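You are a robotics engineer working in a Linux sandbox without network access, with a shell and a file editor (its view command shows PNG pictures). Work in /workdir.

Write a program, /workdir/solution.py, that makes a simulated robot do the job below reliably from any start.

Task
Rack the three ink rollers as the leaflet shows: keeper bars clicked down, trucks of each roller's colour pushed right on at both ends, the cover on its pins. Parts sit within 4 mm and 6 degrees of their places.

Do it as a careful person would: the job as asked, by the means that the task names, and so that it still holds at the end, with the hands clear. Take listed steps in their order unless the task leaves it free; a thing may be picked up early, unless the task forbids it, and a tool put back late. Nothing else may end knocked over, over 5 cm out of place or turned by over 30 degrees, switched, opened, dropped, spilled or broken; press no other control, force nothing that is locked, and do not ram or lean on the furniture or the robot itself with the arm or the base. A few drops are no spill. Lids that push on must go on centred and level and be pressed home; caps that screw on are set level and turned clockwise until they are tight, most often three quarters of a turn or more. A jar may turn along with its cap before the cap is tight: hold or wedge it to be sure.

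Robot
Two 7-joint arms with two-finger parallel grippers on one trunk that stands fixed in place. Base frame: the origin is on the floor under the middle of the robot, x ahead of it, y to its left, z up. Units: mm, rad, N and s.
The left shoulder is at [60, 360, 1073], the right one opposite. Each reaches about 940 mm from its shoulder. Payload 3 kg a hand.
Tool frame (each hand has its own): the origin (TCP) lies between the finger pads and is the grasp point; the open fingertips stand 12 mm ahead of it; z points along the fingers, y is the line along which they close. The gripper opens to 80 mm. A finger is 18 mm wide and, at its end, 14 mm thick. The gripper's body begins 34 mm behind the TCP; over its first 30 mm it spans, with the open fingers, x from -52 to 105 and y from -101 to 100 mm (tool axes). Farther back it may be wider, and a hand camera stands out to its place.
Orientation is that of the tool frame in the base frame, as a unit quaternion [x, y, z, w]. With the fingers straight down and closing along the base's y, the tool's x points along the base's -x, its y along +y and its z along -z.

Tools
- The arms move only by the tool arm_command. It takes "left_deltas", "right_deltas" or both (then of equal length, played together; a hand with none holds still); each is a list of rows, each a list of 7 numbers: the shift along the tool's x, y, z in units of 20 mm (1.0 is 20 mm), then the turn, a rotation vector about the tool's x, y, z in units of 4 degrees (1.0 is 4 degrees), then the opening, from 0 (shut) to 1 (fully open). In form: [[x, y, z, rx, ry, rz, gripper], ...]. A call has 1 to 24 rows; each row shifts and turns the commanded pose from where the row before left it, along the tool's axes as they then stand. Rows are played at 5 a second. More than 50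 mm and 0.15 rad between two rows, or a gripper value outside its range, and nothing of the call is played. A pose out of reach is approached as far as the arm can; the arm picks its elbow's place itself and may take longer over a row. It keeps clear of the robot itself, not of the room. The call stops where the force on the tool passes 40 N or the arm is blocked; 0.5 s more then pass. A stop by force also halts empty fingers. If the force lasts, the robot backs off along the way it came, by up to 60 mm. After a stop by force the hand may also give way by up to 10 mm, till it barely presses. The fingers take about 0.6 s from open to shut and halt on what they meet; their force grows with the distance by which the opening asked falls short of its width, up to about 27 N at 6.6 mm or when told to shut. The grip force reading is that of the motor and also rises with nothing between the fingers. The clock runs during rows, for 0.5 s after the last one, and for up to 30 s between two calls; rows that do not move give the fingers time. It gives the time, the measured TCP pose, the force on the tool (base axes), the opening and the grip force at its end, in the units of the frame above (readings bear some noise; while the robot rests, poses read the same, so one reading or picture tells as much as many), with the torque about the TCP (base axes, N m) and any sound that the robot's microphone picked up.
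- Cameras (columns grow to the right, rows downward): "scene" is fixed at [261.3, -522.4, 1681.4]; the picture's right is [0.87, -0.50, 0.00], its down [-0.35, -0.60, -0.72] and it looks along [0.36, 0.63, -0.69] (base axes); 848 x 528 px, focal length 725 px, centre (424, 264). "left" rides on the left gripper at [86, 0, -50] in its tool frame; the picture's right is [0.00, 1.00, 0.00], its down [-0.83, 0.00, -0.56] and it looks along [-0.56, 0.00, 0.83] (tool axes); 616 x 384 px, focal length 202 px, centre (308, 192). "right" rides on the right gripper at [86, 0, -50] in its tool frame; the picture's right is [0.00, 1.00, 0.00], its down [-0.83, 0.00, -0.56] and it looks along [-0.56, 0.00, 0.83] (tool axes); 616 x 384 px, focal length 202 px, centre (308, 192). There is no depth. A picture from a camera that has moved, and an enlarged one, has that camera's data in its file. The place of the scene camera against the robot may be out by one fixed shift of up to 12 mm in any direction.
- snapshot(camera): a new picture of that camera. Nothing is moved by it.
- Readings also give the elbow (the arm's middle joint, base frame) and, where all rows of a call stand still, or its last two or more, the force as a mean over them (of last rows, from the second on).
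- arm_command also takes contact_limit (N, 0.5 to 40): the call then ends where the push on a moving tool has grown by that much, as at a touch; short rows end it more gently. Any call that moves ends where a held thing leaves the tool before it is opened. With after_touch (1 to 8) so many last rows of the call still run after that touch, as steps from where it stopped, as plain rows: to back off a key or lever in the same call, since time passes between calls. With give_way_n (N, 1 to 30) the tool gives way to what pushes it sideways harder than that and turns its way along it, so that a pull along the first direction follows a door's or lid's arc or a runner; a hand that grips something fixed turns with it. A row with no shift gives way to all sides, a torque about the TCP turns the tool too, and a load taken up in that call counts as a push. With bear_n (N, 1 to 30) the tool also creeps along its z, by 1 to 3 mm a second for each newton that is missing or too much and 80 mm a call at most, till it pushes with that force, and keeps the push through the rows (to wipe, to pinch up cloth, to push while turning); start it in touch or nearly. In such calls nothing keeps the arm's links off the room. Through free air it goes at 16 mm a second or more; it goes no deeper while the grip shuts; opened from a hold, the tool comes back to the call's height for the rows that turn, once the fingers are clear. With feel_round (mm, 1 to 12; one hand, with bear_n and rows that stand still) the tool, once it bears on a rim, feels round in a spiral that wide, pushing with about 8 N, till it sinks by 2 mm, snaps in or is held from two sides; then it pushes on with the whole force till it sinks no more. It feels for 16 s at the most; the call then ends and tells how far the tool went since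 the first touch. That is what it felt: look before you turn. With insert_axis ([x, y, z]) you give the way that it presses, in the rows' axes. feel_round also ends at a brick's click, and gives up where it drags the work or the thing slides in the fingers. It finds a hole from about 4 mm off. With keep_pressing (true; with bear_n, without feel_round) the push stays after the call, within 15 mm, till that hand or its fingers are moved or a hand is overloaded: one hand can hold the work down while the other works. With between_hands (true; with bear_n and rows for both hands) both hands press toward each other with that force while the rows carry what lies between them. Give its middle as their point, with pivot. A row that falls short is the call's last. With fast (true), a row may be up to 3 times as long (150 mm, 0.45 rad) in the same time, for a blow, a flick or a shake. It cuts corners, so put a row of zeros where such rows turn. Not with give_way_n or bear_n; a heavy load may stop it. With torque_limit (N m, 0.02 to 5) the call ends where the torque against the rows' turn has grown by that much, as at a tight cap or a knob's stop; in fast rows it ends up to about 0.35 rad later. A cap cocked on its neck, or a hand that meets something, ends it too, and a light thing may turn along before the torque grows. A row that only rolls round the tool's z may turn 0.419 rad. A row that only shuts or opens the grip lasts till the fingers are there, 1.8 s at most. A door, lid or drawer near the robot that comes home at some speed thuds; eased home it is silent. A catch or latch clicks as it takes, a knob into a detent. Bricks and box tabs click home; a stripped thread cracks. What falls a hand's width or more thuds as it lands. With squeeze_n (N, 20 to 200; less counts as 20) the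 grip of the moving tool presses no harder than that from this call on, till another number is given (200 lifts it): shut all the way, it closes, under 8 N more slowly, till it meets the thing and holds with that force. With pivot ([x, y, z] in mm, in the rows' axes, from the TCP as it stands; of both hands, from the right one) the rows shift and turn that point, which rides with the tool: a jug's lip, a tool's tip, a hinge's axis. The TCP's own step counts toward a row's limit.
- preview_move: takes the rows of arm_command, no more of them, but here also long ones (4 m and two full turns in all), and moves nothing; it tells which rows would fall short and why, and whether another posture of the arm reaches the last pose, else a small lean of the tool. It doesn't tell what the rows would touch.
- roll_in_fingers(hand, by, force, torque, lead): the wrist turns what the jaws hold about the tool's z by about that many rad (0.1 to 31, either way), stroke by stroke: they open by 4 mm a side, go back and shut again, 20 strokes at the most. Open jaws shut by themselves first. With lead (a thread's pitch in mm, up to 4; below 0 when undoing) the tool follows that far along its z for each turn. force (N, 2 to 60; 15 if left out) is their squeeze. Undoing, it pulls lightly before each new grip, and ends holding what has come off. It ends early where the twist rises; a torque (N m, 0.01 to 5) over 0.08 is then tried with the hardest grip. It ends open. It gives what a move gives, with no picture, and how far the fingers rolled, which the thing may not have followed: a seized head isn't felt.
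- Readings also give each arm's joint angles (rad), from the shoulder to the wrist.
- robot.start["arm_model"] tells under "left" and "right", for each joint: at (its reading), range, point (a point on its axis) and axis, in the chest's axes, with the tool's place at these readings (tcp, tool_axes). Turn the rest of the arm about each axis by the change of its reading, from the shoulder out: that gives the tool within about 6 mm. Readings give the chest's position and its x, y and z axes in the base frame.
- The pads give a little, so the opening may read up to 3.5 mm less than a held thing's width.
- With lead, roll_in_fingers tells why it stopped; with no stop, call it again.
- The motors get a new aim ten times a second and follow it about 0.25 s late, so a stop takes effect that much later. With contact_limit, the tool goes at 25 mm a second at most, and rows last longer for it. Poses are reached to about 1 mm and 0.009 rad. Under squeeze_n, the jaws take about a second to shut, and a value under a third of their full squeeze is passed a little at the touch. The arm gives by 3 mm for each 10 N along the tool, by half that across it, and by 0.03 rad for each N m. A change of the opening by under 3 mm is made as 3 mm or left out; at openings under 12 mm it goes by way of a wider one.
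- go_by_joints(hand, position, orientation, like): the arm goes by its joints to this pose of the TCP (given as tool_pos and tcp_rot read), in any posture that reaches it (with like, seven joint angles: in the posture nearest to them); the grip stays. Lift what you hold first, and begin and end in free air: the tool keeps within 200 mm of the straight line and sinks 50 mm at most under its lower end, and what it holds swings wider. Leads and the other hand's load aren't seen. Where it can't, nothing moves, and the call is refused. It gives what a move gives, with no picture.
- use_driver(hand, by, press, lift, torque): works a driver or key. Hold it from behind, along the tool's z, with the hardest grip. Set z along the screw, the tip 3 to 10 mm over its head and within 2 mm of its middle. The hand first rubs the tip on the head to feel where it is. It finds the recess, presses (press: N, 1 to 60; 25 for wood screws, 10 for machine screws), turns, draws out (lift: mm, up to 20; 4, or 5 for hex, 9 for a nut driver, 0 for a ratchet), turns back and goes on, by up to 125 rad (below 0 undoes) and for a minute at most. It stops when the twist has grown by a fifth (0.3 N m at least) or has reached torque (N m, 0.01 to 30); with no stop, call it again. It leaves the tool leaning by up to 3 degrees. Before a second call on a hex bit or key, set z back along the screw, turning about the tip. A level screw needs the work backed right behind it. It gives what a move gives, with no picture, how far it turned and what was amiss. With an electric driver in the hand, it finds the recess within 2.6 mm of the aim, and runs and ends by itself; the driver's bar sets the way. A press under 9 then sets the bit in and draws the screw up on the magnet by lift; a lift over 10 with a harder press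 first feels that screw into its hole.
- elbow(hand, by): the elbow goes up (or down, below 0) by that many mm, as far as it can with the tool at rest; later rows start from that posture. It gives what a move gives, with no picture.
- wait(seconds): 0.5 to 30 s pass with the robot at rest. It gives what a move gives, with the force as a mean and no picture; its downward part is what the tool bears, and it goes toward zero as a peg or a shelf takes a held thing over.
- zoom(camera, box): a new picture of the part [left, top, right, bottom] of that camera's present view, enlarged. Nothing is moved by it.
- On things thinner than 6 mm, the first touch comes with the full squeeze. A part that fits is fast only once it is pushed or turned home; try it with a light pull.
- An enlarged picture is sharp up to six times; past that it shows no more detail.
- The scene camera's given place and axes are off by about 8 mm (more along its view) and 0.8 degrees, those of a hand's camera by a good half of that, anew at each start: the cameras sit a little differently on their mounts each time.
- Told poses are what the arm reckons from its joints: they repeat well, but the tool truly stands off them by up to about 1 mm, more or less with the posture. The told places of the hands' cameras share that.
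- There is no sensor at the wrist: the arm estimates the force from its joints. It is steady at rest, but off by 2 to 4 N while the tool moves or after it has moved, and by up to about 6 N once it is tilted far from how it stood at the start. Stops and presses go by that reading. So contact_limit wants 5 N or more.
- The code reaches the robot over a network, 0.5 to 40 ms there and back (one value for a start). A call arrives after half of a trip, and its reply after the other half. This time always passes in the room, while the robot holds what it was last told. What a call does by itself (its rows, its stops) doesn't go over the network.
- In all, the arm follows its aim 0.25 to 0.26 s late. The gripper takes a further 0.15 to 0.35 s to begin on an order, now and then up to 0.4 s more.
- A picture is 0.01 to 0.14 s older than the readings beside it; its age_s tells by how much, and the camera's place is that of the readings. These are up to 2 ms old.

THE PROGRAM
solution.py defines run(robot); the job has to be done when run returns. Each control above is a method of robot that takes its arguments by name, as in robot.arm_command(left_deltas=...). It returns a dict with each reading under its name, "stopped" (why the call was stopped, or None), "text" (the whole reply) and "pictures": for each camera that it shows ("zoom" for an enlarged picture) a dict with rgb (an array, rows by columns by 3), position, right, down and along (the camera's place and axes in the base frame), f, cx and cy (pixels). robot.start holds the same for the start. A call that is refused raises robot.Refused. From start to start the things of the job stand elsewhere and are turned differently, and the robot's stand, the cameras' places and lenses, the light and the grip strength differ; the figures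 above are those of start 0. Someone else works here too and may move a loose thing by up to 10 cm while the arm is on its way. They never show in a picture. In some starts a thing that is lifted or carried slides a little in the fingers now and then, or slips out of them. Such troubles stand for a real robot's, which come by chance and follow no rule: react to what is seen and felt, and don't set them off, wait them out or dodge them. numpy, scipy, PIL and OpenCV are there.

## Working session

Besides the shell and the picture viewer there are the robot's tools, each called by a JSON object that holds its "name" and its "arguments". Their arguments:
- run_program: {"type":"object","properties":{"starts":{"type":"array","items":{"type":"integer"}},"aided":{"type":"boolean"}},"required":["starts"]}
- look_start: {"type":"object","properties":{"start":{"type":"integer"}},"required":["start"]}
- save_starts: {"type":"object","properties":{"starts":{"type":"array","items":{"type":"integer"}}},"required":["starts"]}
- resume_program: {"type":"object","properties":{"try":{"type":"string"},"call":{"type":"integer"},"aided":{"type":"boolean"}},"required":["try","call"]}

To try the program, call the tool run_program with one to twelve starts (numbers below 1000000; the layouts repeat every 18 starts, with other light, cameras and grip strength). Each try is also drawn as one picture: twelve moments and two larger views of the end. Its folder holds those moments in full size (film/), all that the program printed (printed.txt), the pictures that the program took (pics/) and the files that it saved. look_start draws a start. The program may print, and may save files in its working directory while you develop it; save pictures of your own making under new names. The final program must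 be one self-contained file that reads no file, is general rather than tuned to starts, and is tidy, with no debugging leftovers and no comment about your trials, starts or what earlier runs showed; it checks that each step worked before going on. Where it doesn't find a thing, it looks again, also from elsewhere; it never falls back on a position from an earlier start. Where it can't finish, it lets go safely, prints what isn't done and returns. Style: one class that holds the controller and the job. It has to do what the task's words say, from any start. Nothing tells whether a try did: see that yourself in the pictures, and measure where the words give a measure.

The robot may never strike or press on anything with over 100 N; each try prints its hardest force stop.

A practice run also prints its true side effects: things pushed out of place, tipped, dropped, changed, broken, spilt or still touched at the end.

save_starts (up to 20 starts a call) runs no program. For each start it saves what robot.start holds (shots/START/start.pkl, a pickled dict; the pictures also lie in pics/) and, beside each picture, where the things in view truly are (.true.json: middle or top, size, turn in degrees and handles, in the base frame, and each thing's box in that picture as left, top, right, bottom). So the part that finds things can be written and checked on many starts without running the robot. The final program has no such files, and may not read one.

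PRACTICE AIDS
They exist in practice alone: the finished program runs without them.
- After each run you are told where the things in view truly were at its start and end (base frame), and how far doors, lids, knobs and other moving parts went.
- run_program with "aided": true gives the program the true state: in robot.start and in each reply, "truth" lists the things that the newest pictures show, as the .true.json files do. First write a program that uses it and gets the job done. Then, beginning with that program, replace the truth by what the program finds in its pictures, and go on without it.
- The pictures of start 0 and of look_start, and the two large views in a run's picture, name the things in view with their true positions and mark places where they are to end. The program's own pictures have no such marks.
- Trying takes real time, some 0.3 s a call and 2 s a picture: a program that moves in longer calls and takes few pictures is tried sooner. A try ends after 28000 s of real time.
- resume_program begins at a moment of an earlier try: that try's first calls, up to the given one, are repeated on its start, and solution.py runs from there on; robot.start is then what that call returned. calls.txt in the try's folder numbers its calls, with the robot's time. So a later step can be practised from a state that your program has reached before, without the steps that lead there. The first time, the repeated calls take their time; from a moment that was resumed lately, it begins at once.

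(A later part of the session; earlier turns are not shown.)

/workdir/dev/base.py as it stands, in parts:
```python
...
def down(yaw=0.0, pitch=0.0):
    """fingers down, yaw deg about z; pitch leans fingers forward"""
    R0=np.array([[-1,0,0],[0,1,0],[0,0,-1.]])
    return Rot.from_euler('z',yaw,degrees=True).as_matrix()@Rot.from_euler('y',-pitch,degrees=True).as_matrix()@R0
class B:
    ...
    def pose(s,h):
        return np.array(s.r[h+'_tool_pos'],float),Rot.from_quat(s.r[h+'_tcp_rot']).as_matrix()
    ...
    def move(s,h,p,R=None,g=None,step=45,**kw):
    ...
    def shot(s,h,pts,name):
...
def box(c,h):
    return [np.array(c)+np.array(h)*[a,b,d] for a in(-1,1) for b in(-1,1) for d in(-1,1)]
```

View /workdir/tmp/a.png

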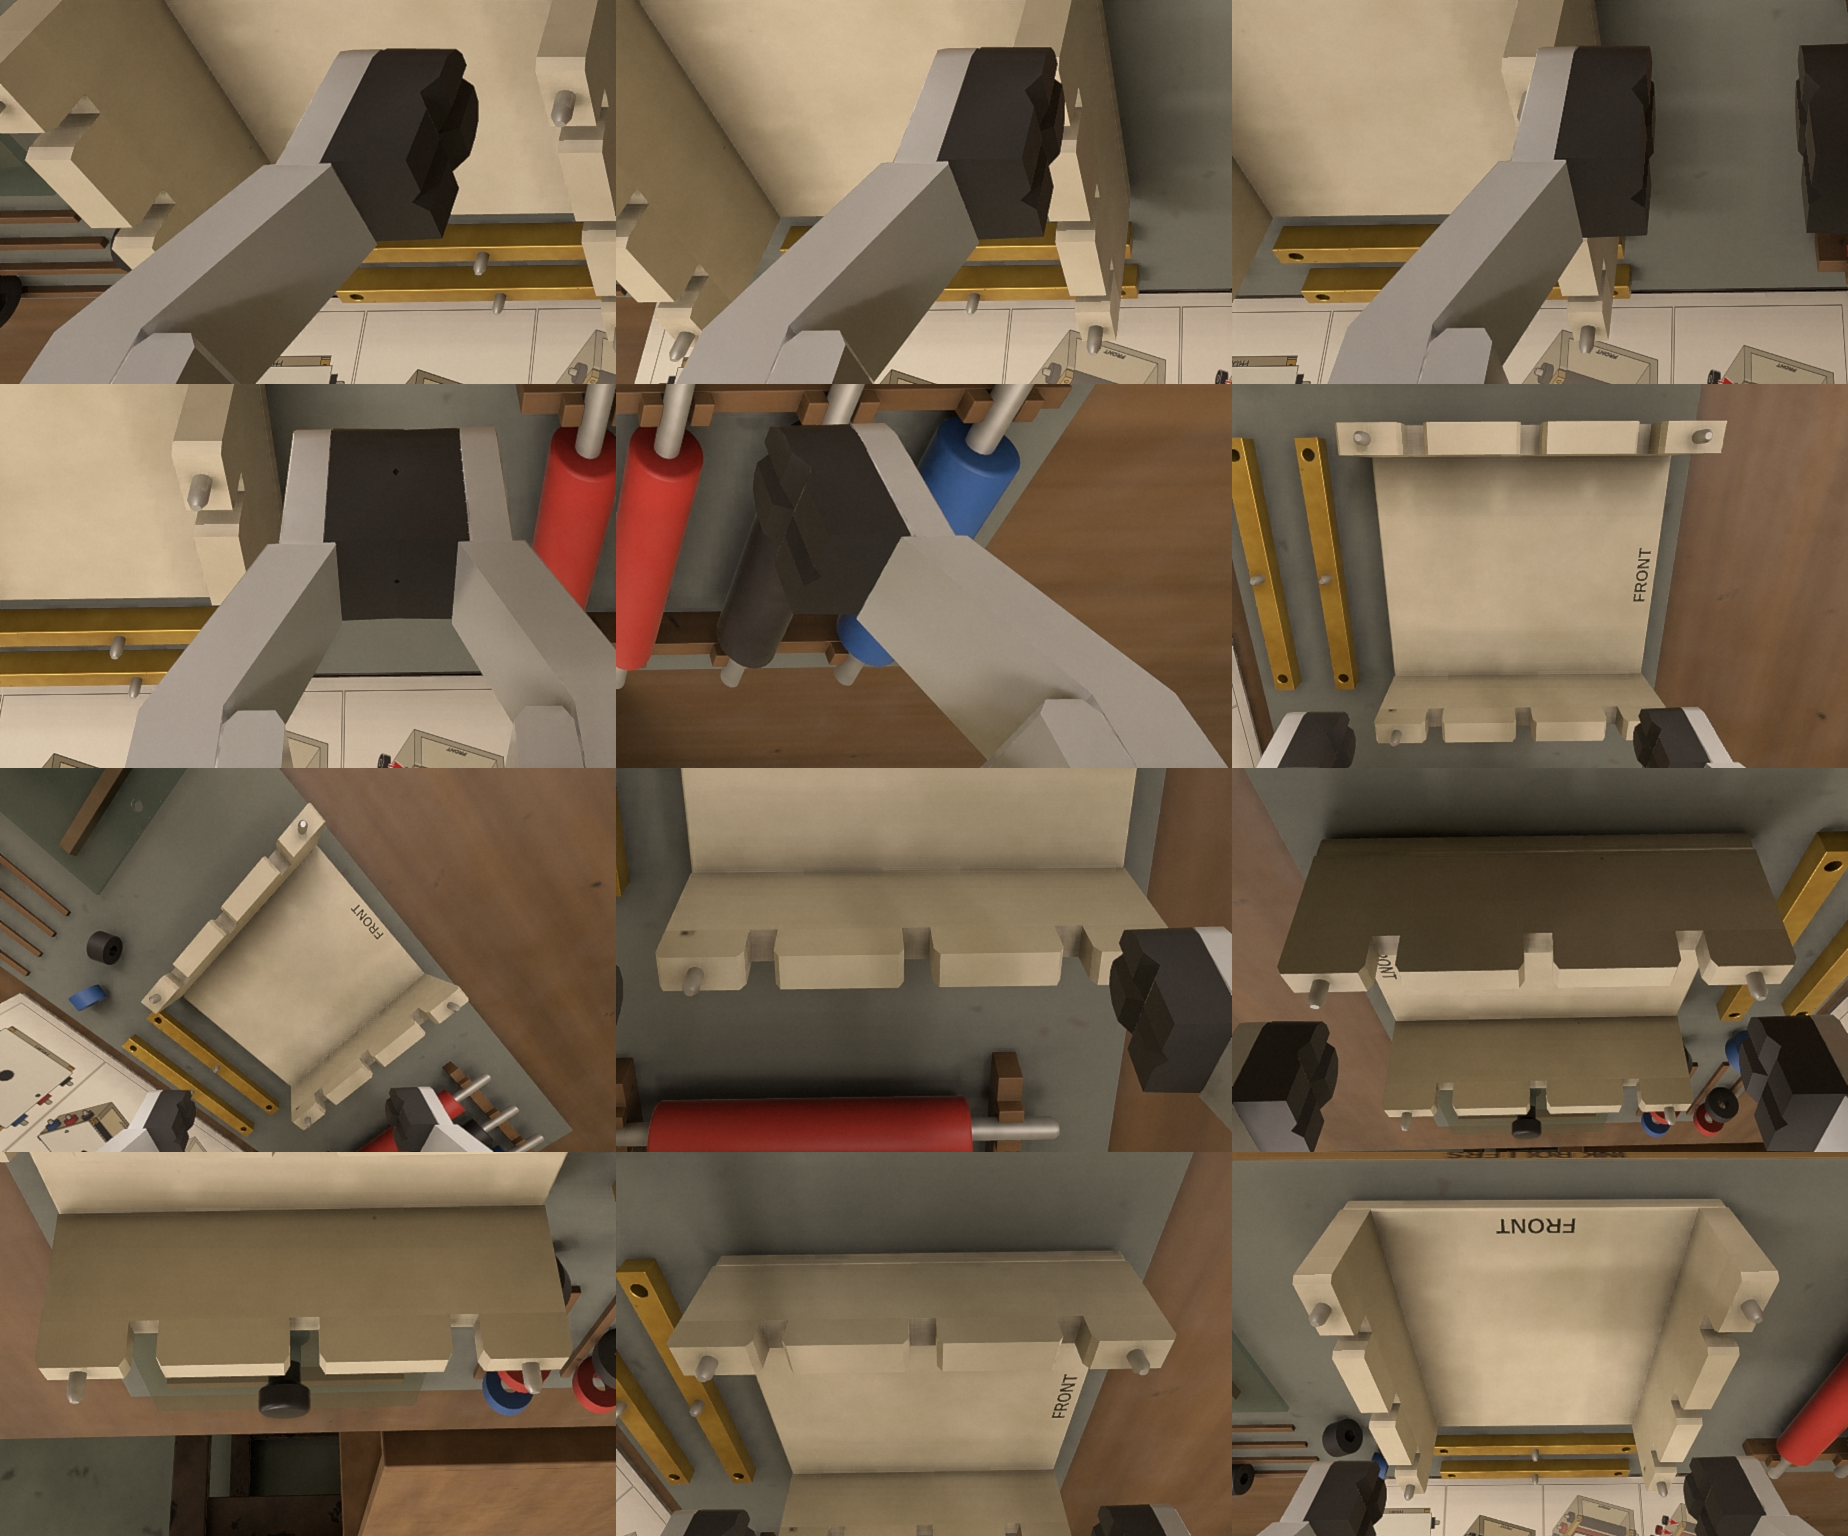

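```bash
cd /workdir; cat > dev/meas.py <<'E'
import numpy as np, cv2, pickle, glob
from scipy.spatial.transform import Rotation as Rot
from scipy.optimize import least_squares
def load(f):
    p=pickle.load(open(f,'rb')); p['name']=f
    p['img']=cv2.GaussianBlur(np.sqrt(p['rgb'].astype(np.float32)+4)*16,(0,0),0.7)
    A=np.array([p['right'],p['down'],p['along']]).T
    u,_,vt=np.linalg.svd(A); p['A']=u@vt; p['c']=np.array(p['position'],float)
    return p
def cam(p,d):
    return p['c']+p['A']@d[:3], p['A']@Rot.from_rotvec(d[3:6]).as_matrix()
def proj(p,d,P):
    c,A=cam(p,d); Q=(P-c)@A
    return np.stack([p['cx']+p['f']*Q[:,0]/Q[:,2]-OFF,p['cy']+p['f']*Q[:,1]/Q[:,2]-OFF],1),Q[:,2]
OFF=0.5
def seg(a,b,n=8,m=0.12):
    a=np.array(a,float);b=np.array(b,float)
    t=np.linspace(m,1-m,n)[:,None]
    return a+(b-a)*t,np.tile((b-a)/max(1e-9,np.linalg.norm(b-a)),(n,1))
def basis(ax):
    ax=np.array(ax,float);ax/=np.linalg.norm(ax);u=np.cross(ax,[0.3,0.5,0.8]);u/=np.linalg.norm(u);return ax,u,np.cross(ax,u)
def ring(c,ax,r,n=24):
    ax,u,v=basis(ax);t=np.linspace(0,2*np.pi,n,endpoint=False)[:,None]
    return np.array(c,float)+r*(u*np.cos(t)+v*np.sin(t)),-u*np.sin(t)+v*np.cos(t)
def limbs(a,b,r,eye,n=6,r2=None):
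    a=np.array(a,float);b=np.array(b,float);ax=(b-a)/np.linalg.norm(b-a)
    e=eye-a;e=e-ax*(e@ax);D=np.linalg.norm(e);e/=D;s=np.cross(ax,e);k=min(1,r/D);out=[]
    r2=r if r2 is None else r2
    for sg in(-1,1):
        o=(e*k+sg*s*np.sqrt(1-k*k));out.append(seg(a+o*r,b+o*r2,n))
    return out
def boxedges(lo,hi,n=8):
    out=[]
    for i in range(3):
        j,k=(i+1)%3,(i+2)%3
        for u in(lo[j],hi[j]):
            for v in(lo[k],hi[k]):
                a=np.zeros(3);a[j]=u;a[k]=v;a[i]=lo[i];b=a.copy();b[i]=hi[i];out.append(seg(a,b,n))
    return out
def hidden(P,eye,solids,eps=0.35):
    h=np.zeros(len(P),bool);D=eye-P
    for s in solids:
        if s[0]=='b':
            lo=np.array(s[1])+eps;hi=np.array(s[2])-eps
            Dn=np.where(abs(D)<1e-9,1e-9,D);t0=(lo-P)/Dn;t1=(hi-P)/Dn
            a=np.minimum(t0,t1).max(1);b=np.maximum(t0,t1).min(1);h|=(np.maximum(a,0)<np.minimum(b,1))
        else:
            p0=np.array(s[1],float);p1=np.array(s[2],float);L=np.linalg.norm(p1-p0);ax=(p1-p0)/L;r=s[3]-eps*.5
            o=P-p0;oa=o@ax;da=D@ax;da=np.where(abs(da)<1e-9,1e-9,da);op=o-oa[:,None]*ax;dp=D-da[:,None]*ax
            A=(dp*dp).sum(1)+1e-12;B=(op*dp).sum(1);C=(op*op).sum(1)-r*r;q=B*B-A*C;sq=np.sqrt(np.maximum(q,0))
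            ta=(eps-oa)/da;tb=(L-eps-oa)/da
            a=np.maximum((-B-sq)/A,np.minimum(ta,tb));b=np.minimum((-B+sq)/A,np.maximum(ta,tb));h|=(q>0)&(np.maximum(a,0)<np.minimum(b,1))
    return h
def fingers_hide(p,P,eye):
    t,R=p['tool'];g=p['gap']/2
    S=[('b',(-12,g-2,-12),(12,g+18,14)),('b',(-12,-g-18,-12),(12,-g+2,14)),('b',(-14,g,-50),(14,g+30,-10)),('b',(-14,-g-30,-50),(14,-g,-10))]
    return hidden((P-t)@R,(eye-t)@R,S)
def search(img,uv,n,R,sig):
    s=np.arange(-R,R+.01,.5);t=np.stack([-n[:,1],n[:,0]],1);prof=0
    for k in(-2,0,2):
        X=(uv[:,None,:]+k*t[:,None,:]+s[None,:,None]*n[:,None,:]).astype(np.float32)
        prof=prof+cv2.remap(img,X[...,0],X[...,1],cv2.INTER_LINEAR,borderMode=cv2.BORDER_REPLICATE)/3
    g=np.linalg.norm(prof[:,2:]-prof[:,:-2],axis=2);s=s[1:-1]
    pk=(g[:,1:-1]>=g[:,:-2])&(g[:,1:-1]>g[:,2:])
    sc=np.where(pk,np.minimum(g[:,1:-1],14)*np.exp(-.5*(s[1:-1]/sig)**2),0);j=sc.argmax(1)+1;i=np.arange(len(j))
    a,b,c=g[i,j-1],g[i,j],g[i,j+1];off=s[j]+.25*(a-c)/np.minimum(a-2*b+c,-1e-6)
    return off,np.where(sc.max(1)>0,b,0)
def fit(views,model,par,free,prior={},sched=(12,8,5,3,2,1.5),draw=None,usefingers=True,verbose=True):
    """model(par,view,eye)->(P,T,hiddenmask); par dict has cam deltas d0..d5"""
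    par=dict(par);par0=dict(par)
    getd=lambda q,v:np.array([q.get(v['hand'][0]+str(i),0) for i in range(6)])*[1,1,1,.01,.01,.01]
    for sig in sched:
        obs=[]
        for v in views:
            d=getd(par,v);eye,_=cam(v,d);P,T,h=model(par,v,eye)
            if usefingers:h=h|fingers_hide(v,P,eye)
            uv,z=proj(v,d,P);t=proj(v,d,P+T*.1)[0]-uv;t/=np.linalg.norm(t,axis=1)[:,None]+1e-12;n=np.stack([-t[:,1],t[:,0]],1)
            ok=~h&(z>10)&(uv[:,0]>4)&(uv[:,0]<611)&(uv[:,1]>4)&(uv[:,1]<379)
            idx=np.where(ok)[0]
            if not len(idx):continue
            off,g=search(v['img'],uv[idx],n[idx],int(2.5*sig+2),sig);k=g>2.5
            obs.append((v,idx[k],uv[idx][k]+off[k,None]*n[idx][k],n[idx][k],np.sqrt(np.minimum(g[k],14)/14)))
        def res(x,split=False):
            q=dict(par);q.update(zip(free,x));out=[]
            for v,idx,m,n,w in obs:
                d=getd(q,v);P=model(q,v,cam(v,d)[0],False)
                out.append(((proj(v,d,P[idx])[0]-m)*n).sum(1)*w)
            if split:return out
            return np.concatenate(out+[[(q[k]-par0[k])/s for k,s in prior.items()]])
        r=least_squares(res,[par[k] for k in free],loss='cauchy',f_scale=max(.4,sig/4),max_nfev=8)
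        par.update(zip(free,r.x))
    if verbose:
        print({k:round(float(par[k]),2) for k in free if not k.startswith('_')})
        print(' '.join(f"{o[0]['name'].split('/')[-1][:-4]}:{len(e)},{np.median(abs(e)):.2f}" for o,e in zip(obs,res(r.x,True)) if len(e)))
    if draw:
        ims=[]
        for v,idx,m,n,w in obs:
            if draw is not True and not any(x in v['name'] for x in draw):continue
            im=cv2.resize(v['rgb'],None,fx=1.5,fy=1.5);d=getd(par,v);eye=cam(v,d)[0];P,T,h=model(par,v,eye)
            for u in proj(v,d,P[~h])[0]:
                if abs(u).max()<5000:cv2.circle(im,(int((u[0]+.5)*1.5),int((u[1]+.5)*1.5)),1,(0,255,0),-1)
            ims.append(im)
        if len(ims)%2:ims.append(ims[0]*0)
        cv2.imwrite('/workdir/tmp/a.png',np.vstack([np.hstack(ims[i:i+2]) for i in range(0,len(ims),2)])[...,::-1])
    return par
def posed(local):
    def model(q,v,eye,vis=True):
        R=Rot.from_euler('z',q['yaw'],degrees=True).as_matrix();t=np.array([q['x'],q['y'],q['z']])
        t=t+np.array([q.get('_'+v['name'].split('/')[-1][-5]+a,0) for a in 'xyz'])
        e=(eye-t)@R;E,S=local(q,e);P=np.vstack([x[0] for x in E])
        if not vis:return P@R.T+t
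        return P@R.T+t,np.vstack([x[1] for x in E])@R.T,hidden(P,e,S)
    return model
def rack(q,e):
    E=[];S=[];L,yi,yo,H,sx,sw,sb,ch,cv,px,py,pr,ph,pt,pr2,bt=[q[k] for k in 'L yi yo H sx sw sb ch cv px py pr ph pt pr2 bt'.split()]
    S.append(('b',(-L,-yo,0),(L,yo,bt)))
    for sg in(-1,1):
        prof=[(-L,bt),(-L,H)]
        for c in(-sx,0,sx):prof+=[(c-sw-ch,H),(c-sw,H-cv),(c-sw,sb),(c+sw,sb),(c+sw,H-cv),(c+sw+ch,H)]
        prof+=[(L,H),(L,bt)]
        for y in(yi,yo):
            for i,(a,b) in enumerate(zip(prof[:-1],prof[1:])):E.append(seg((a[0],sg*y,a[1]),(b[0],sg*y,b[1]),8 if i%6==1 or i in(0,20) else 3,.2))
        for a in prof[1:-1]:E.append(seg((a[0],sg*yi,a[1]),(a[0],sg*yo,a[1]),3,.25))
        E.append(seg((-L,sg*yi,bt),(L,sg*yi,bt),12));E.append(seg((sg*L,-yi,bt),(sg*L,yi,bt),12))
        ya,yb=sorted((sg*yi,sg*yo));S.append(('b',(-L,ya,0),(L,yb,sb)))
        xs=[-L,-sx-sw,-sx+sw,-sw,sw,sx-sw,sx+sw,L]
        for a,b in zip(xs[::2],xs[1::2]):S+=[('b',(a,ya,0),(b,yb,H-cv)),('b',(a+ch*(a>-L),ya,0),(b-ch*(b<L),yb,H))]
        for x in(-px,px):
            E+=limbs((x,sg*py,H),(x,sg*py,ph),pr,e,3);E.append(ring((x,sg*py,pt),(0,0,1),pr2,8));S.append(('c',(x,sg*py,H-1),(x,sg*py,ph),pr))
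    return E,S
E
cat > dev/m1.py <<'E'
from meas import *
V=[load(f) for f in sorted(glob.glob('/workdir/runs/004_start8/rack*.pkl'))]
par=dict(x=602,y=160,z=752,yaw=0,L=92,yi=76,yo=90,H=66,sx=55,sw=5.5,sb=53,ch=3,cv=3,px=80,py=83,pr=3,ph=72,pt=75,pr2=1.5,bt=6)
cams=['l%d'%i for i in range(6)]
for k in cams:par[k]=0
W=[v for v in V if len(v['name'].split('/')[-1])==9]
par=fit(W,posed(rack),par,cams+['x','y','z','yaw'],sched=(10,7,5,3))
par=fit(V,posed(rack),par,cams+'x y z yaw yi yo H sx sw sb ch cv px py pr pt pr2 bt L'.split(),prior={'z':.01},sched=(5,3,2,1.5),draw=['rackL1','rackR6','rackR5','rack7'])
pickle.dump(par,open('/workdir/tmp/par.pkl','wb'))
E
cd dev; time python3 m1.py
```

```text
{'l0': 0.15, 'l1': -1.27, 'l2': -1.2, 'l3': 0.39, 'l4': 0.54, 'l5': 1.33, 'x': 601.91, 'y': 159.23, 'z': 750.55, 'yaw': -0.26}
rack0:506,0.50 rack1:491,0.63 rack2:488,0.73 rack3:527,0.54 rack4:528,0.50 rack5:466,0.78 rack6:485,0.82 rack7:484,0.55
{'l0': -0.2, 'l1': -0.51, 'l2': -4.39, 'l3': 0.48, 'l4': 0.64, 'l5': 1.11, 'x': 601.94, 'y': 159.17, 'z': 750.67, 'yaw': -0.09, 'yi': 76.58, 'yo': 90.79, 'H': 67.55, 'sx': 56.11, 'sw': 5.21, 'sb': 52.67, 'ch': 1.99, 'cv': 3.11, 'px': 78.11, 'py': 83.64, 'pr': 2.99, 'pt': 76.67, 'pr2': 1.41, 'bt': 13.06, 'L': 92.08}
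rack0:487,0.33 rack1:484,0.26 rack2:485,0.32 rack3:525,0.24 rack4:523,0.25 rack5:471,0.33 rack6:485,0.29 rack7:443,0.19 rackL0:328,0.42 rackL1:210,0.28 rackL2:264,0.26 rackL3:253,0.23 rackL4:294,0.25 rackL5:461,0.23 rackL6:247,0.34 rackL7:216,0.18 rackR0:350,0.24 rackR1:264,0.39 rackR2:204,0.19 rackR3:304,0.15 rackR4:254,0.15 rackR5:254,0.36 rackR6:284,0.27 rackR7:217,0.30
real	0m29.813s
user	0m33.361s
sys	0m0.183s
```

View /workdir/tmp/a.png

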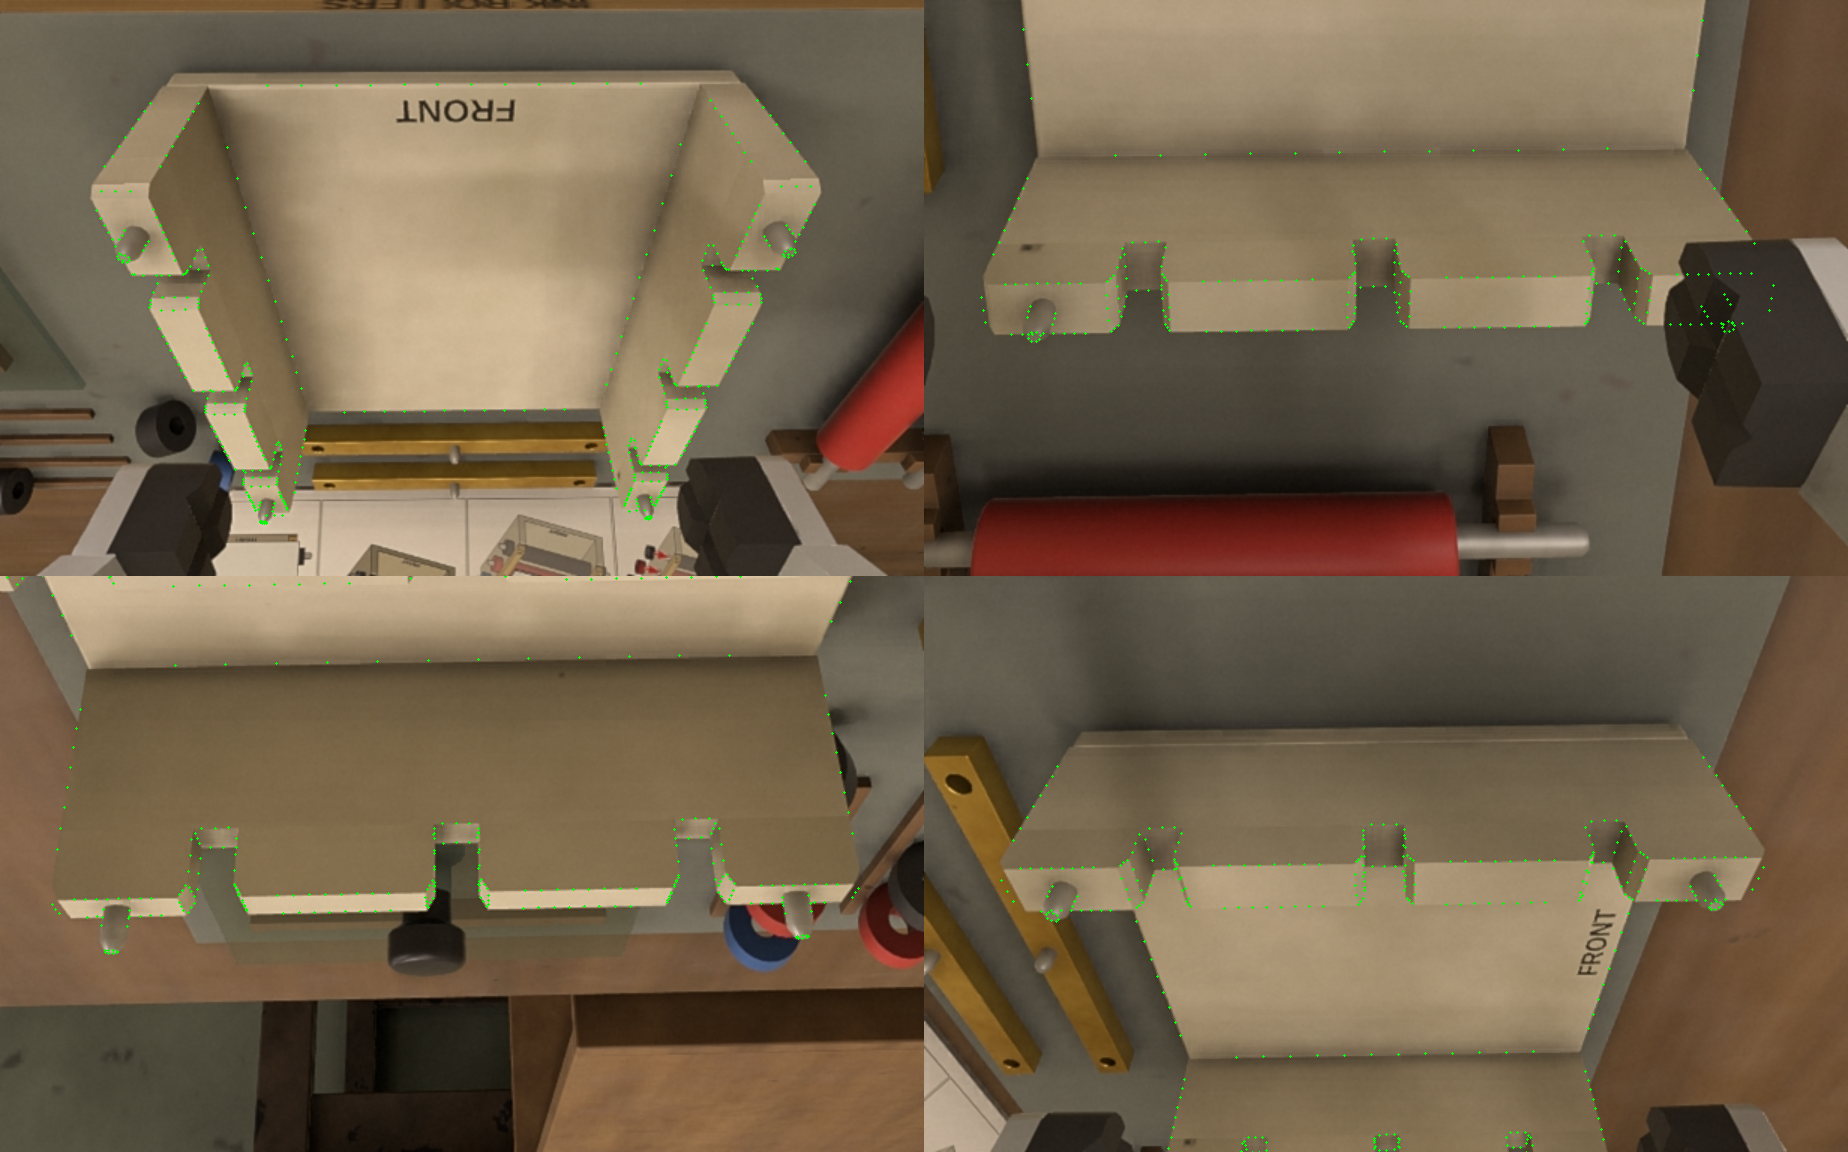

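```bash
cd /workdir; cat dev/base.py > solution.py; cat >> solution.py <<'E'
def run(robot):
    b=B(robot)
    b.move('right',[450,-400,1050],down())
    k=0
    for pos,yaw,pitch in [([620,160,930],0,-15),([620,160,930],90,-15),([620,160,930],0,0),([620,160,930],-90,-15),([520,160,900],0,10)]:
        b.move('left',pos,down(yaw,pitch))
        b.shot('left',box([602,160,790],[100,100,40]),f'rack{k}')
        b.shot('left',box([755,160,762],[35,95,12]),f'bar{k}')
        b.shot('left',box([705,6,766],[25,25,20]),f'trk{k}')
        b.shot('left',box([920,168,873],[100,210,135]),f'leaf{k}')
        k+=1
    for pos,yaw,pitch in [([650,434,900],0,-15),([650,434,900],90,-15),([560,434,860],0,10),([650,434,900],-90,-15)]:
        b.move('left',pos,down(yaw,pitch))
        b.shot('left',box([647,434,770],[125,100,18]),f'rol{k-5}')
        b.shot('left',box([555,434,770],[30,40,18]),f'rolE{k-5}')
        k+=1
    for pos,yaw,pitch in [([592,-100,880],-90,-15),([592,-100,880],0,-15),([500,-100,830],0,15),([600,0,870],-60,15)]:
        b.move('left',[pos[0],pos[1],950],down(yaw,0))
        b.move('left',pos,down(yaw,pitch))
        b.shot('left',box([592,-120,770],[85,100,18]),f'cov{k-9}')
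        b.shot('left',box([592,-120,775],[25,25,18]),f'covK{k-9}')
        b.shot('left',box([592,-36,762],[25,25,8]),f'covH{k-9}')
        b.shot('left',box([747,-115,766],[50,85,15]),f'rail{k-9}')
        k+=1
    b.move('left',[600,100,950],down())
    b.move('left',[620,250,900],down(-90))
    p0,R0=b.pose('left')
    for ax in range(3):
      for d in [0.3]*4+[-0.3]*4+[1,-1]:
        v=np.zeros(3);v[ax]=d
        b.r=robot.arm_command(left_deltas=[list(R0.T@v/20)+[0,0,0,1]])
        print(ax,d,np.round(b.pose('left')[0]-p0,1),b.r['left_force'],b.r['time_s'])
    for i in range(3):
        b.r=robot.wait(seconds=1); print(np.round(b.pose('left')[0]-p0,1),b.r['left_force'])
E
```

```text
(no output)
```

{"name": "run_program", "arguments": {"starts": [8]}}

```text
start 8: the program ran to its end; ended at 80 s after 97 calls; force stops 0; side effects: none; picture: runs/005_start8/film.png
truly, at the start (base frame, mm): black ink roller middle [647.0, 434.0, 773.0], turned 0.0 degrees; black roller truck middle [705.0, 6.0, 766.0], turned 114.0 degrees; black roller truck middle [774.0, -115.0, 766.0], turned -90.0 degrees; red ink roller middle [647.0, 374.0, 773.0], turned 0.0 degrees; red roller truck middle [721.0, -115.0, 766.0], turned -90.0 degrees; red roller truck middle [774.0, -165.0, 766.0], turned -90.0 degrees; blue ink roller middle [647.0, 494.0, 773.0], turned 0.0 degrees; blue roller truck middle [721.0, -165.0, 766.0], turned -90.0 degrees; blue roller truck middle [758.0, 20.0, 766.0], turned 73.0 degrees; dust cover middle [592.0, -120.0, 774.0], turned -90.0 degrees; keeper bar middle [732.0, 160.0, 762.0], turned 0.0 degrees; keeper bar middle [777.0, 160.0, 762.0], turned 0.0 degrees; roller rack middle [602.0, 160.0, 789.0],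 turned -90.0 degrees; roller board middle [647.0, 160.0, 757.0], turned -90.0 degrees; roller leaflet middle [918.0, 168.0, 873.0], turned -90.0 degrees
truly, at the end (base frame, mm): black ink roller middle [647.0, 434.0, 773.0], turned 0.0 degrees; black roller truck middle [705.0, 6.0, 766.0], turned 114.0 degrees; black roller truck middle [774.0, -115.0, 766.0], turned -90.0 degrees; red ink roller middle [647.0, 374.0, 773.0], turned 0.0 degrees; red roller truck middle [721.0, -115.0, 766.0], turned -90.0 degrees; red roller truck middle [774.0, -165.0, 766.0], turned -90.0 degrees; blue ink roller middle [647.0, 494.0, 773.0], turned 0.0 degrees; blue roller truck middle [721.0, -165.0, 766.0], turned -90.0 degrees; blue roller truck middle [758.0, 20.0, 766.0], turned 73.0 degrees; dust cover middle [592.0, -120.0, 774.0], turned -90.0 degrees; keeper bar middle [732.0, 160.0, 762.0], turned 0.0 degrees; keeper bar middle [777.0, 160.0, 762.0], turned 0.0 degrees; roller rack middle [602.0, 160.0, 789.0], turned -90.0 degrees; roller board middle [647.0, 160.0, 757.0], turned -90.0 degrees; roller leaflet middle [918.0, 168.0, 873.0], turned -90.0 degrees
] pics []
left to [650 434 900] err [ 1.4 -0.6  1.5] F [-0.6, -0.7, -0.1] pics []
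left to [650 434 900] err [0.1 0.2 0.2] F [-0.2, -0.1, 0.4] pics []
left to [560 434 860] err [-0.4  0.2 -0.2] F [1.2, 0.1, 1.4] pics []
left to [650 434 900] err [ 0.6  0.3 -0.6] F [-0.7, 1.2, -0.9] pics []
left to [ 592 -100  950] err [1.1 0.2 0.3] F [0.2, -0.4, -0.6] pics []
left to [ 592 -100  880] err [-0.7 -0.6  0.3] F [0.1, 0.3, 0.2] pics []
left to [ 592 -100  950] err [ 0.3 -0.3 -1.1] F [-1.2, 0.3, -0.4] pics []
left to [ 592 -100  880] err [-0.3 -0.3  0. ] F [-1.0, -0.6, -0.5] pics []
left to [ 500 -100  950] err [-0.1  0.4  1.8] F [0.0, 0.0, 0.4] pics []
left to [ 500 -100  830] err [ 0.   1.2 -0.8] F [-0.8, -0.3, 1.3] pics []
left to [600   0 950] err [-0.1 -0.1  0.6] F [-0.4, -1.8, 0.1] pics []
left to [600   0 870] err [ 1.5 -0.6  0.2] F [-0.4, -0.8, 1.9] pics []
left to [600 100 950] err [-0.8  0.6 -0.4] F [-0.7, -0.7, -0.6] pics []
left to [620 250 900] err [ 1.6 -0.3 -0.3] F [-0.8, -1.8, 0.8] pics []
0 0.3 [ 0.1 -0.1  0.1] [-0.8, -1.7, 0.3] 54.8
0 0.3 [ 0.1 -0.1  0.1] [-0.9, -1.8, 0.5] 55.5
0 0.3 [ 0.1 -0.1  0.1] [-1.0, -1.9, 0.4] 56.2
0 0.3 [0.9 0.5 0.1] [-0.9, -1.7, 0.6] 56.9
0 -0.3 [0.9 0.4 0. ] [-0.8, -1.7, 0.5] 57.6
0 -0.3 [-0.1 -0.1  0. ] [-0.6, -1.2, 0.6] 58.4
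0 -0.3 [-0.1  0.  -0.1] [-0.7, -1.0, 0.4] 59.1
0 -0.3 [-0.1  0.  -0.1] [-0.8, -1.1, 0.6] 59.8
0 1 [-0.1  0.  -0.1] [-0.8, -1.4, 0.5] 60.5
0 -1 [-0.1  0.  -0.1] [-0.8, -1.3, 0.6] 61.2
1 0.3 [-0.6  0.8  0.1] [-1.0, -1.3, 0.1] 61.9
1 0.3 [-0.6  0.8  0.1] [-1.2, -1.3, 0.0] 62.6
1 0.3 [-0.6  0.8  0.1] [-1.2, -1.3, 0.3] 63.3
1 0.3 [-0.6  0.8  0.1] [-1.0, -1.2, 0.0] 64.0
1 -0.3 [-0.6  0.7  0.1] [-0.9, -1.2, 0.1] 64.8
1 -0.3 [-0.6  0.8  0.1] [-1.3, -1.2, 0.1] 65.5
1 -0.3 [-0.6  0.8  0.1] [-1.1, -1.1, -0.1] 66.2
1 -0.3 [-0.6  0.8  0.1] [-1.0, -1.4, 0.2] 66.9
1 1 [-0.6  0.7  0.1] [-1.1, -1.3, 0.0] 67.6
1 -1 [-0.6  0.8  0.1] [-1.1, -1.0, 0.0] 68.3
2 0.3 [-0.6  0.8  0.1] [-1.0, -1.3, 0.1] 69.0
2 0.3 [-0.6  0.8  0.1] [-1.1, -1.3, 0.2] 69.8
2 0.3 [-0.1 -0.2  1. ] [-1.2, -0.9, -0.6] 70.5
2 0.3 [-0.1 -0.1  1. ] [-1.1, -0.7, -0.7] 71.2
2 -0.3 [-0.1 -0.2  1. ] [-1.1, -0.8, -0.8] 71.9
2 -0.3 [-0.1 -0.2  1. ] [-1.3, -0.7, -0.8] 72.6
2 -0.3 [-0.1  0.1 -0.2] [-1.3, -0.5, -0.1] 73.3
2 -0.3 [-0.1  0.1 -0.1] [-1.2, -0.5, -0.2] 74.0
2 1 [-0.1  0.   1. ] [-0.9, -0.1, 0.0] 74.7
2 -1 [-0.1  0.  -0.2] [-0.7, 0.2, 0.5] 75.5
[-0.1  0.1 -0.2] [-0.3, 0.0, 0.5]
[-0.1  0.  -0.2] [-0.2, -0.1, 0.1]
[-0.1  0.1 -0.2] [-0.5, -0.1, 0.2]
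```

```bash
cd /workdir/dev; cat > m2.py <<'E'
from meas import *
import sys
D='/workdir/runs/005_start8/'
L=lambda pat:[load(f) for f in sorted(glob.glob(D+pat+'.pkl'))]
cams=['l%d'%i for i in range(6)]
par=pickle.load(open('/workdir/tmp/par.pkl','rb'))
par.update(z=752,L=92,yi=76.5,yo=90.5,H=66,sx=56,sw=5.25,sb=51,ch=2,cv=3,px=78,py=83.5,pr=3,ph=72,pt=75,pr2=1.5,bt=12)
par=fit(L('rack?'),posed(rack),par,cams+['x','y','z','yaw'],sched=(4,2,1.5))
C={k:par[k] for k in cams}
def bar(q,e):
    E=boxedges((-q['w'],-q['l'],0),(q['w'],q['l'],q['h']),10)+limbs((0,0,q['h']),(0,0,q['pt']-3),q['pr'],e,3)+[ring((0,0,q['pt']),(0,0,1),q['pr2'],8)]
    for s in(-1,1):E.append(ring((0,s*q['hy'],q['h']),(0,0,1),q['hr'],16))
    return E,[('b',(-q['w'],-q['l'],0),(q['w'],q['l'],q['h'])),('c',(0,0,q['h']),(0,0,q['pt']-2),3)]
for x in (732,777):
  q=dict(C,x=x,y=159.3,z=752,yaw=0,w=7,l=88,h=12,pt=21,pr=3,pr2=1.5,hy=78,hr=3.3)
  fit(L('bar[0-3]'),posed(bar),q,'x y z yaw w l h pt pr pr2 hy hr'.split(),sched=(5,3,2))
def truck(q,e):
    r,t,b=q['r'],q['t'],q['b']
    E=[ring((s*t,0,0),(1,0,0),k,32) for s in(-1,1) for k in(r,b)]+limbs((-t,0,0),(t,0,0),r,e,6)
    return E,[('c',(-t,0,0),(t,0,0),r)]
fit(L('trk?'),posed(truck),dict(C,x=705,y=6,z=766,yaw=114,r=14,t=7,b=5.5),'x y z yaw r t b'.split(),sched=(10,5,3,2),draw=['trk3','trk4'])
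a=cv2.imread('/workdir/tmp/a.png')
def roller(q,e):
    r,t,sr,l=q['r'],q['t'],q['sr'],q['l']
    E=limbs((-t+3,0,0),(t-3,0,0),r,e,16)
    for s in(-1,1):
        E+=[ring((s*t,0,0),(1,0,0),r-1,24),ring((s*t,0,0),(1,0,0),sr,12),ring((s*l,0,0),(1,0,0),q['tr'],16)]+limbs((s*t,0,0),(s*(l-3),0,0),sr,e,8)
    return E,[('c',(-t,0,0),(t,0,0),r-1),('c',(-l+3,0,0),(l-3,0,0),sr),('c',(-l,0,0),(l,0,0),q['tr'])]
for y in(374,434):
  fit(L('rol*'),posed(roller),dict(C,x=647,y=y-.5,z=773,yaw=0,r=14,t=75,sr=5,l=118,tr=3.5),'x y z yaw r t sr l tr'.split(),sched=(5,3,2),draw=['rolE1','rolE2'])
a=np.vstack([a,cv2.imread('/workdir/tmp/a.png')])
def cover(q,e):
    E=boxedges((-q['w'],-q['l'],0),(q['w'],q['l'],q['h']),12)
    for s in(-1,1):E.append(ring((0,s*q['hy'],q['h']),(0,0,1),q['hr'],16))
    E+=limbs((0,0,q['k0']+1),(0,0,q['k1']-1),q['kr'],e,5)+[ring((0,0,q['k1']),(0,0,1),q['kr2'],24),ring((0,0,q['k0']),(0,0,1),q['kr2'],24)]+limbs((0,0,q['h']),(0,0,q['k0']),q['sr'],e,5)
    return E,[('b',(-q['w'],-q['l'],0),(q['w'],q['l'],q['h'])),('c',(0,0,q['k0']),(0,0,q['k1']),q['kr2']),('c',(0,0,0),(0,0,q['k0']),q['sr'])]
fit(L('cov*'),posed(cover),dict(C,x=592,y=-120,z=760,yaw=0,w=80,l=95,h=3,hy=83.5,hr=4,k0=17,k1=28,kr=14,kr2=13,sr=7),'x y z yaw w l h hy hr k0 k1 kr kr2 sr'.split(),prior={'z':.1},sched=(8,5,3,2),draw=['covK2','covH3'])
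a=np.vstack([a,cv2.imread('/workdir/tmp/a.png')])
cv2.imwrite('/workdir/tmp/a.png',cv2.resize(a,None,fx=.8,fy=.8,interpolation=cv2.INTER_AREA))
pickle.dump(C,open('/workdir/tmp/C.pkl','wb'))
E
time python3 m2.py
```

```text
{'l0': -0.55, 'l1': -0.92, 'l2': -3.84, 'l3': 0.34, 'l4': 0.84, 'l5': 0.69, 'x': 601.81, 'y': 159.26, 'z': 751.92, 'yaw': 0.16}
rack0:485,0.23 rack1:483,0.30 rack2:520,0.25 rack3:482,0.30 rack4:438,0.21
{'x': 731.87, 'y': 159.55, 'z': 752.24, 'yaw': 0.19, 'w': 6.96, 'l': 87.79, 'h': 11.38, 'pt': 20.66, 'pr': 2.97, 'pr2': 1.48, 'hy': 78.02, 'hr': 3.59}
bar0:116,0.30 bar1:121,0.35 bar2:116,0.14 bar3:122,0.27
{'x': 777.01, 'y': 159.68, 'z': 752.06, 'yaw': 0.2, 'w': 7.0, 'l': 87.89, 'h': 11.42, 'pt': 20.7, 'pr': 2.95, 'pr2': 1.51, 'hy': 78.06, 'hr': 3.55}
bar0:116,0.31 bar1:123,0.44 bar2:116,0.18 bar3:123,0.25
{'x': 704.83, 'y': 5.89, 'z': 766.54, 'yaw': 114.55, 'r': 13.86, 't': 6.84, 'b': 5.07}
trk0:67,0.55 trk1:92,0.37 trk2:93,0.43 trk3:91,1.68 trk4:57,0.59
{'x': 647.0, 'y': 373.29, 'z': 772.38, 'yaw': 0.06, 'r': 14.03, 't': 74.88, 'sr': 4.8, 'l': 117.79, 'tr': 3.52}
rol0:112,0.25 rol1:110,0.35 rol2:112,0.60 rol3:90,0.23 rolE0:14,0.51 rolE2:20,1.18 rolE3:7,1.36
{'x': 646.74, 'y': 433.25, 'z': 772.68, 'yaw': 0.05, 'r': 13.8, 't': 74.83, 'sr': 4.67, 'l': 117.93, 'tr': 3.23}
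rol0:112,0.47 rol1:108,0.39 rol2:110,0.44 rol3:110,0.34 rolE0:45,0.45 rolE1:45,0.85 rolE2:59,0.99 rolE3:46,1.13
{'x': 591.94, 'y': -120.83, 'z': 760.66, 'yaw': 0.14, 'w': 79.53, 'l': 95.03, 'h': 3.29, 'hy': 83.35, 'hr': 4.09, 'k0': 15.94, 'k1': 26.23, 'kr': 13.37, 'kr2': 13.27, 'sr': 8.52}
cov0:169,0.38 cov1:164,0.37 cov2:150,0.28 cov3:169,0.42 covH0:32,0.46 covH1:21,0.63 covH2:22,1.29 covH3:30,0.64 covK0:46,0.70 covK1:46,0.90 covK2:60,0.46 covK3:73,0.96
real	0m9.455s
user	0m13.353s
sys	0m0.104s
```

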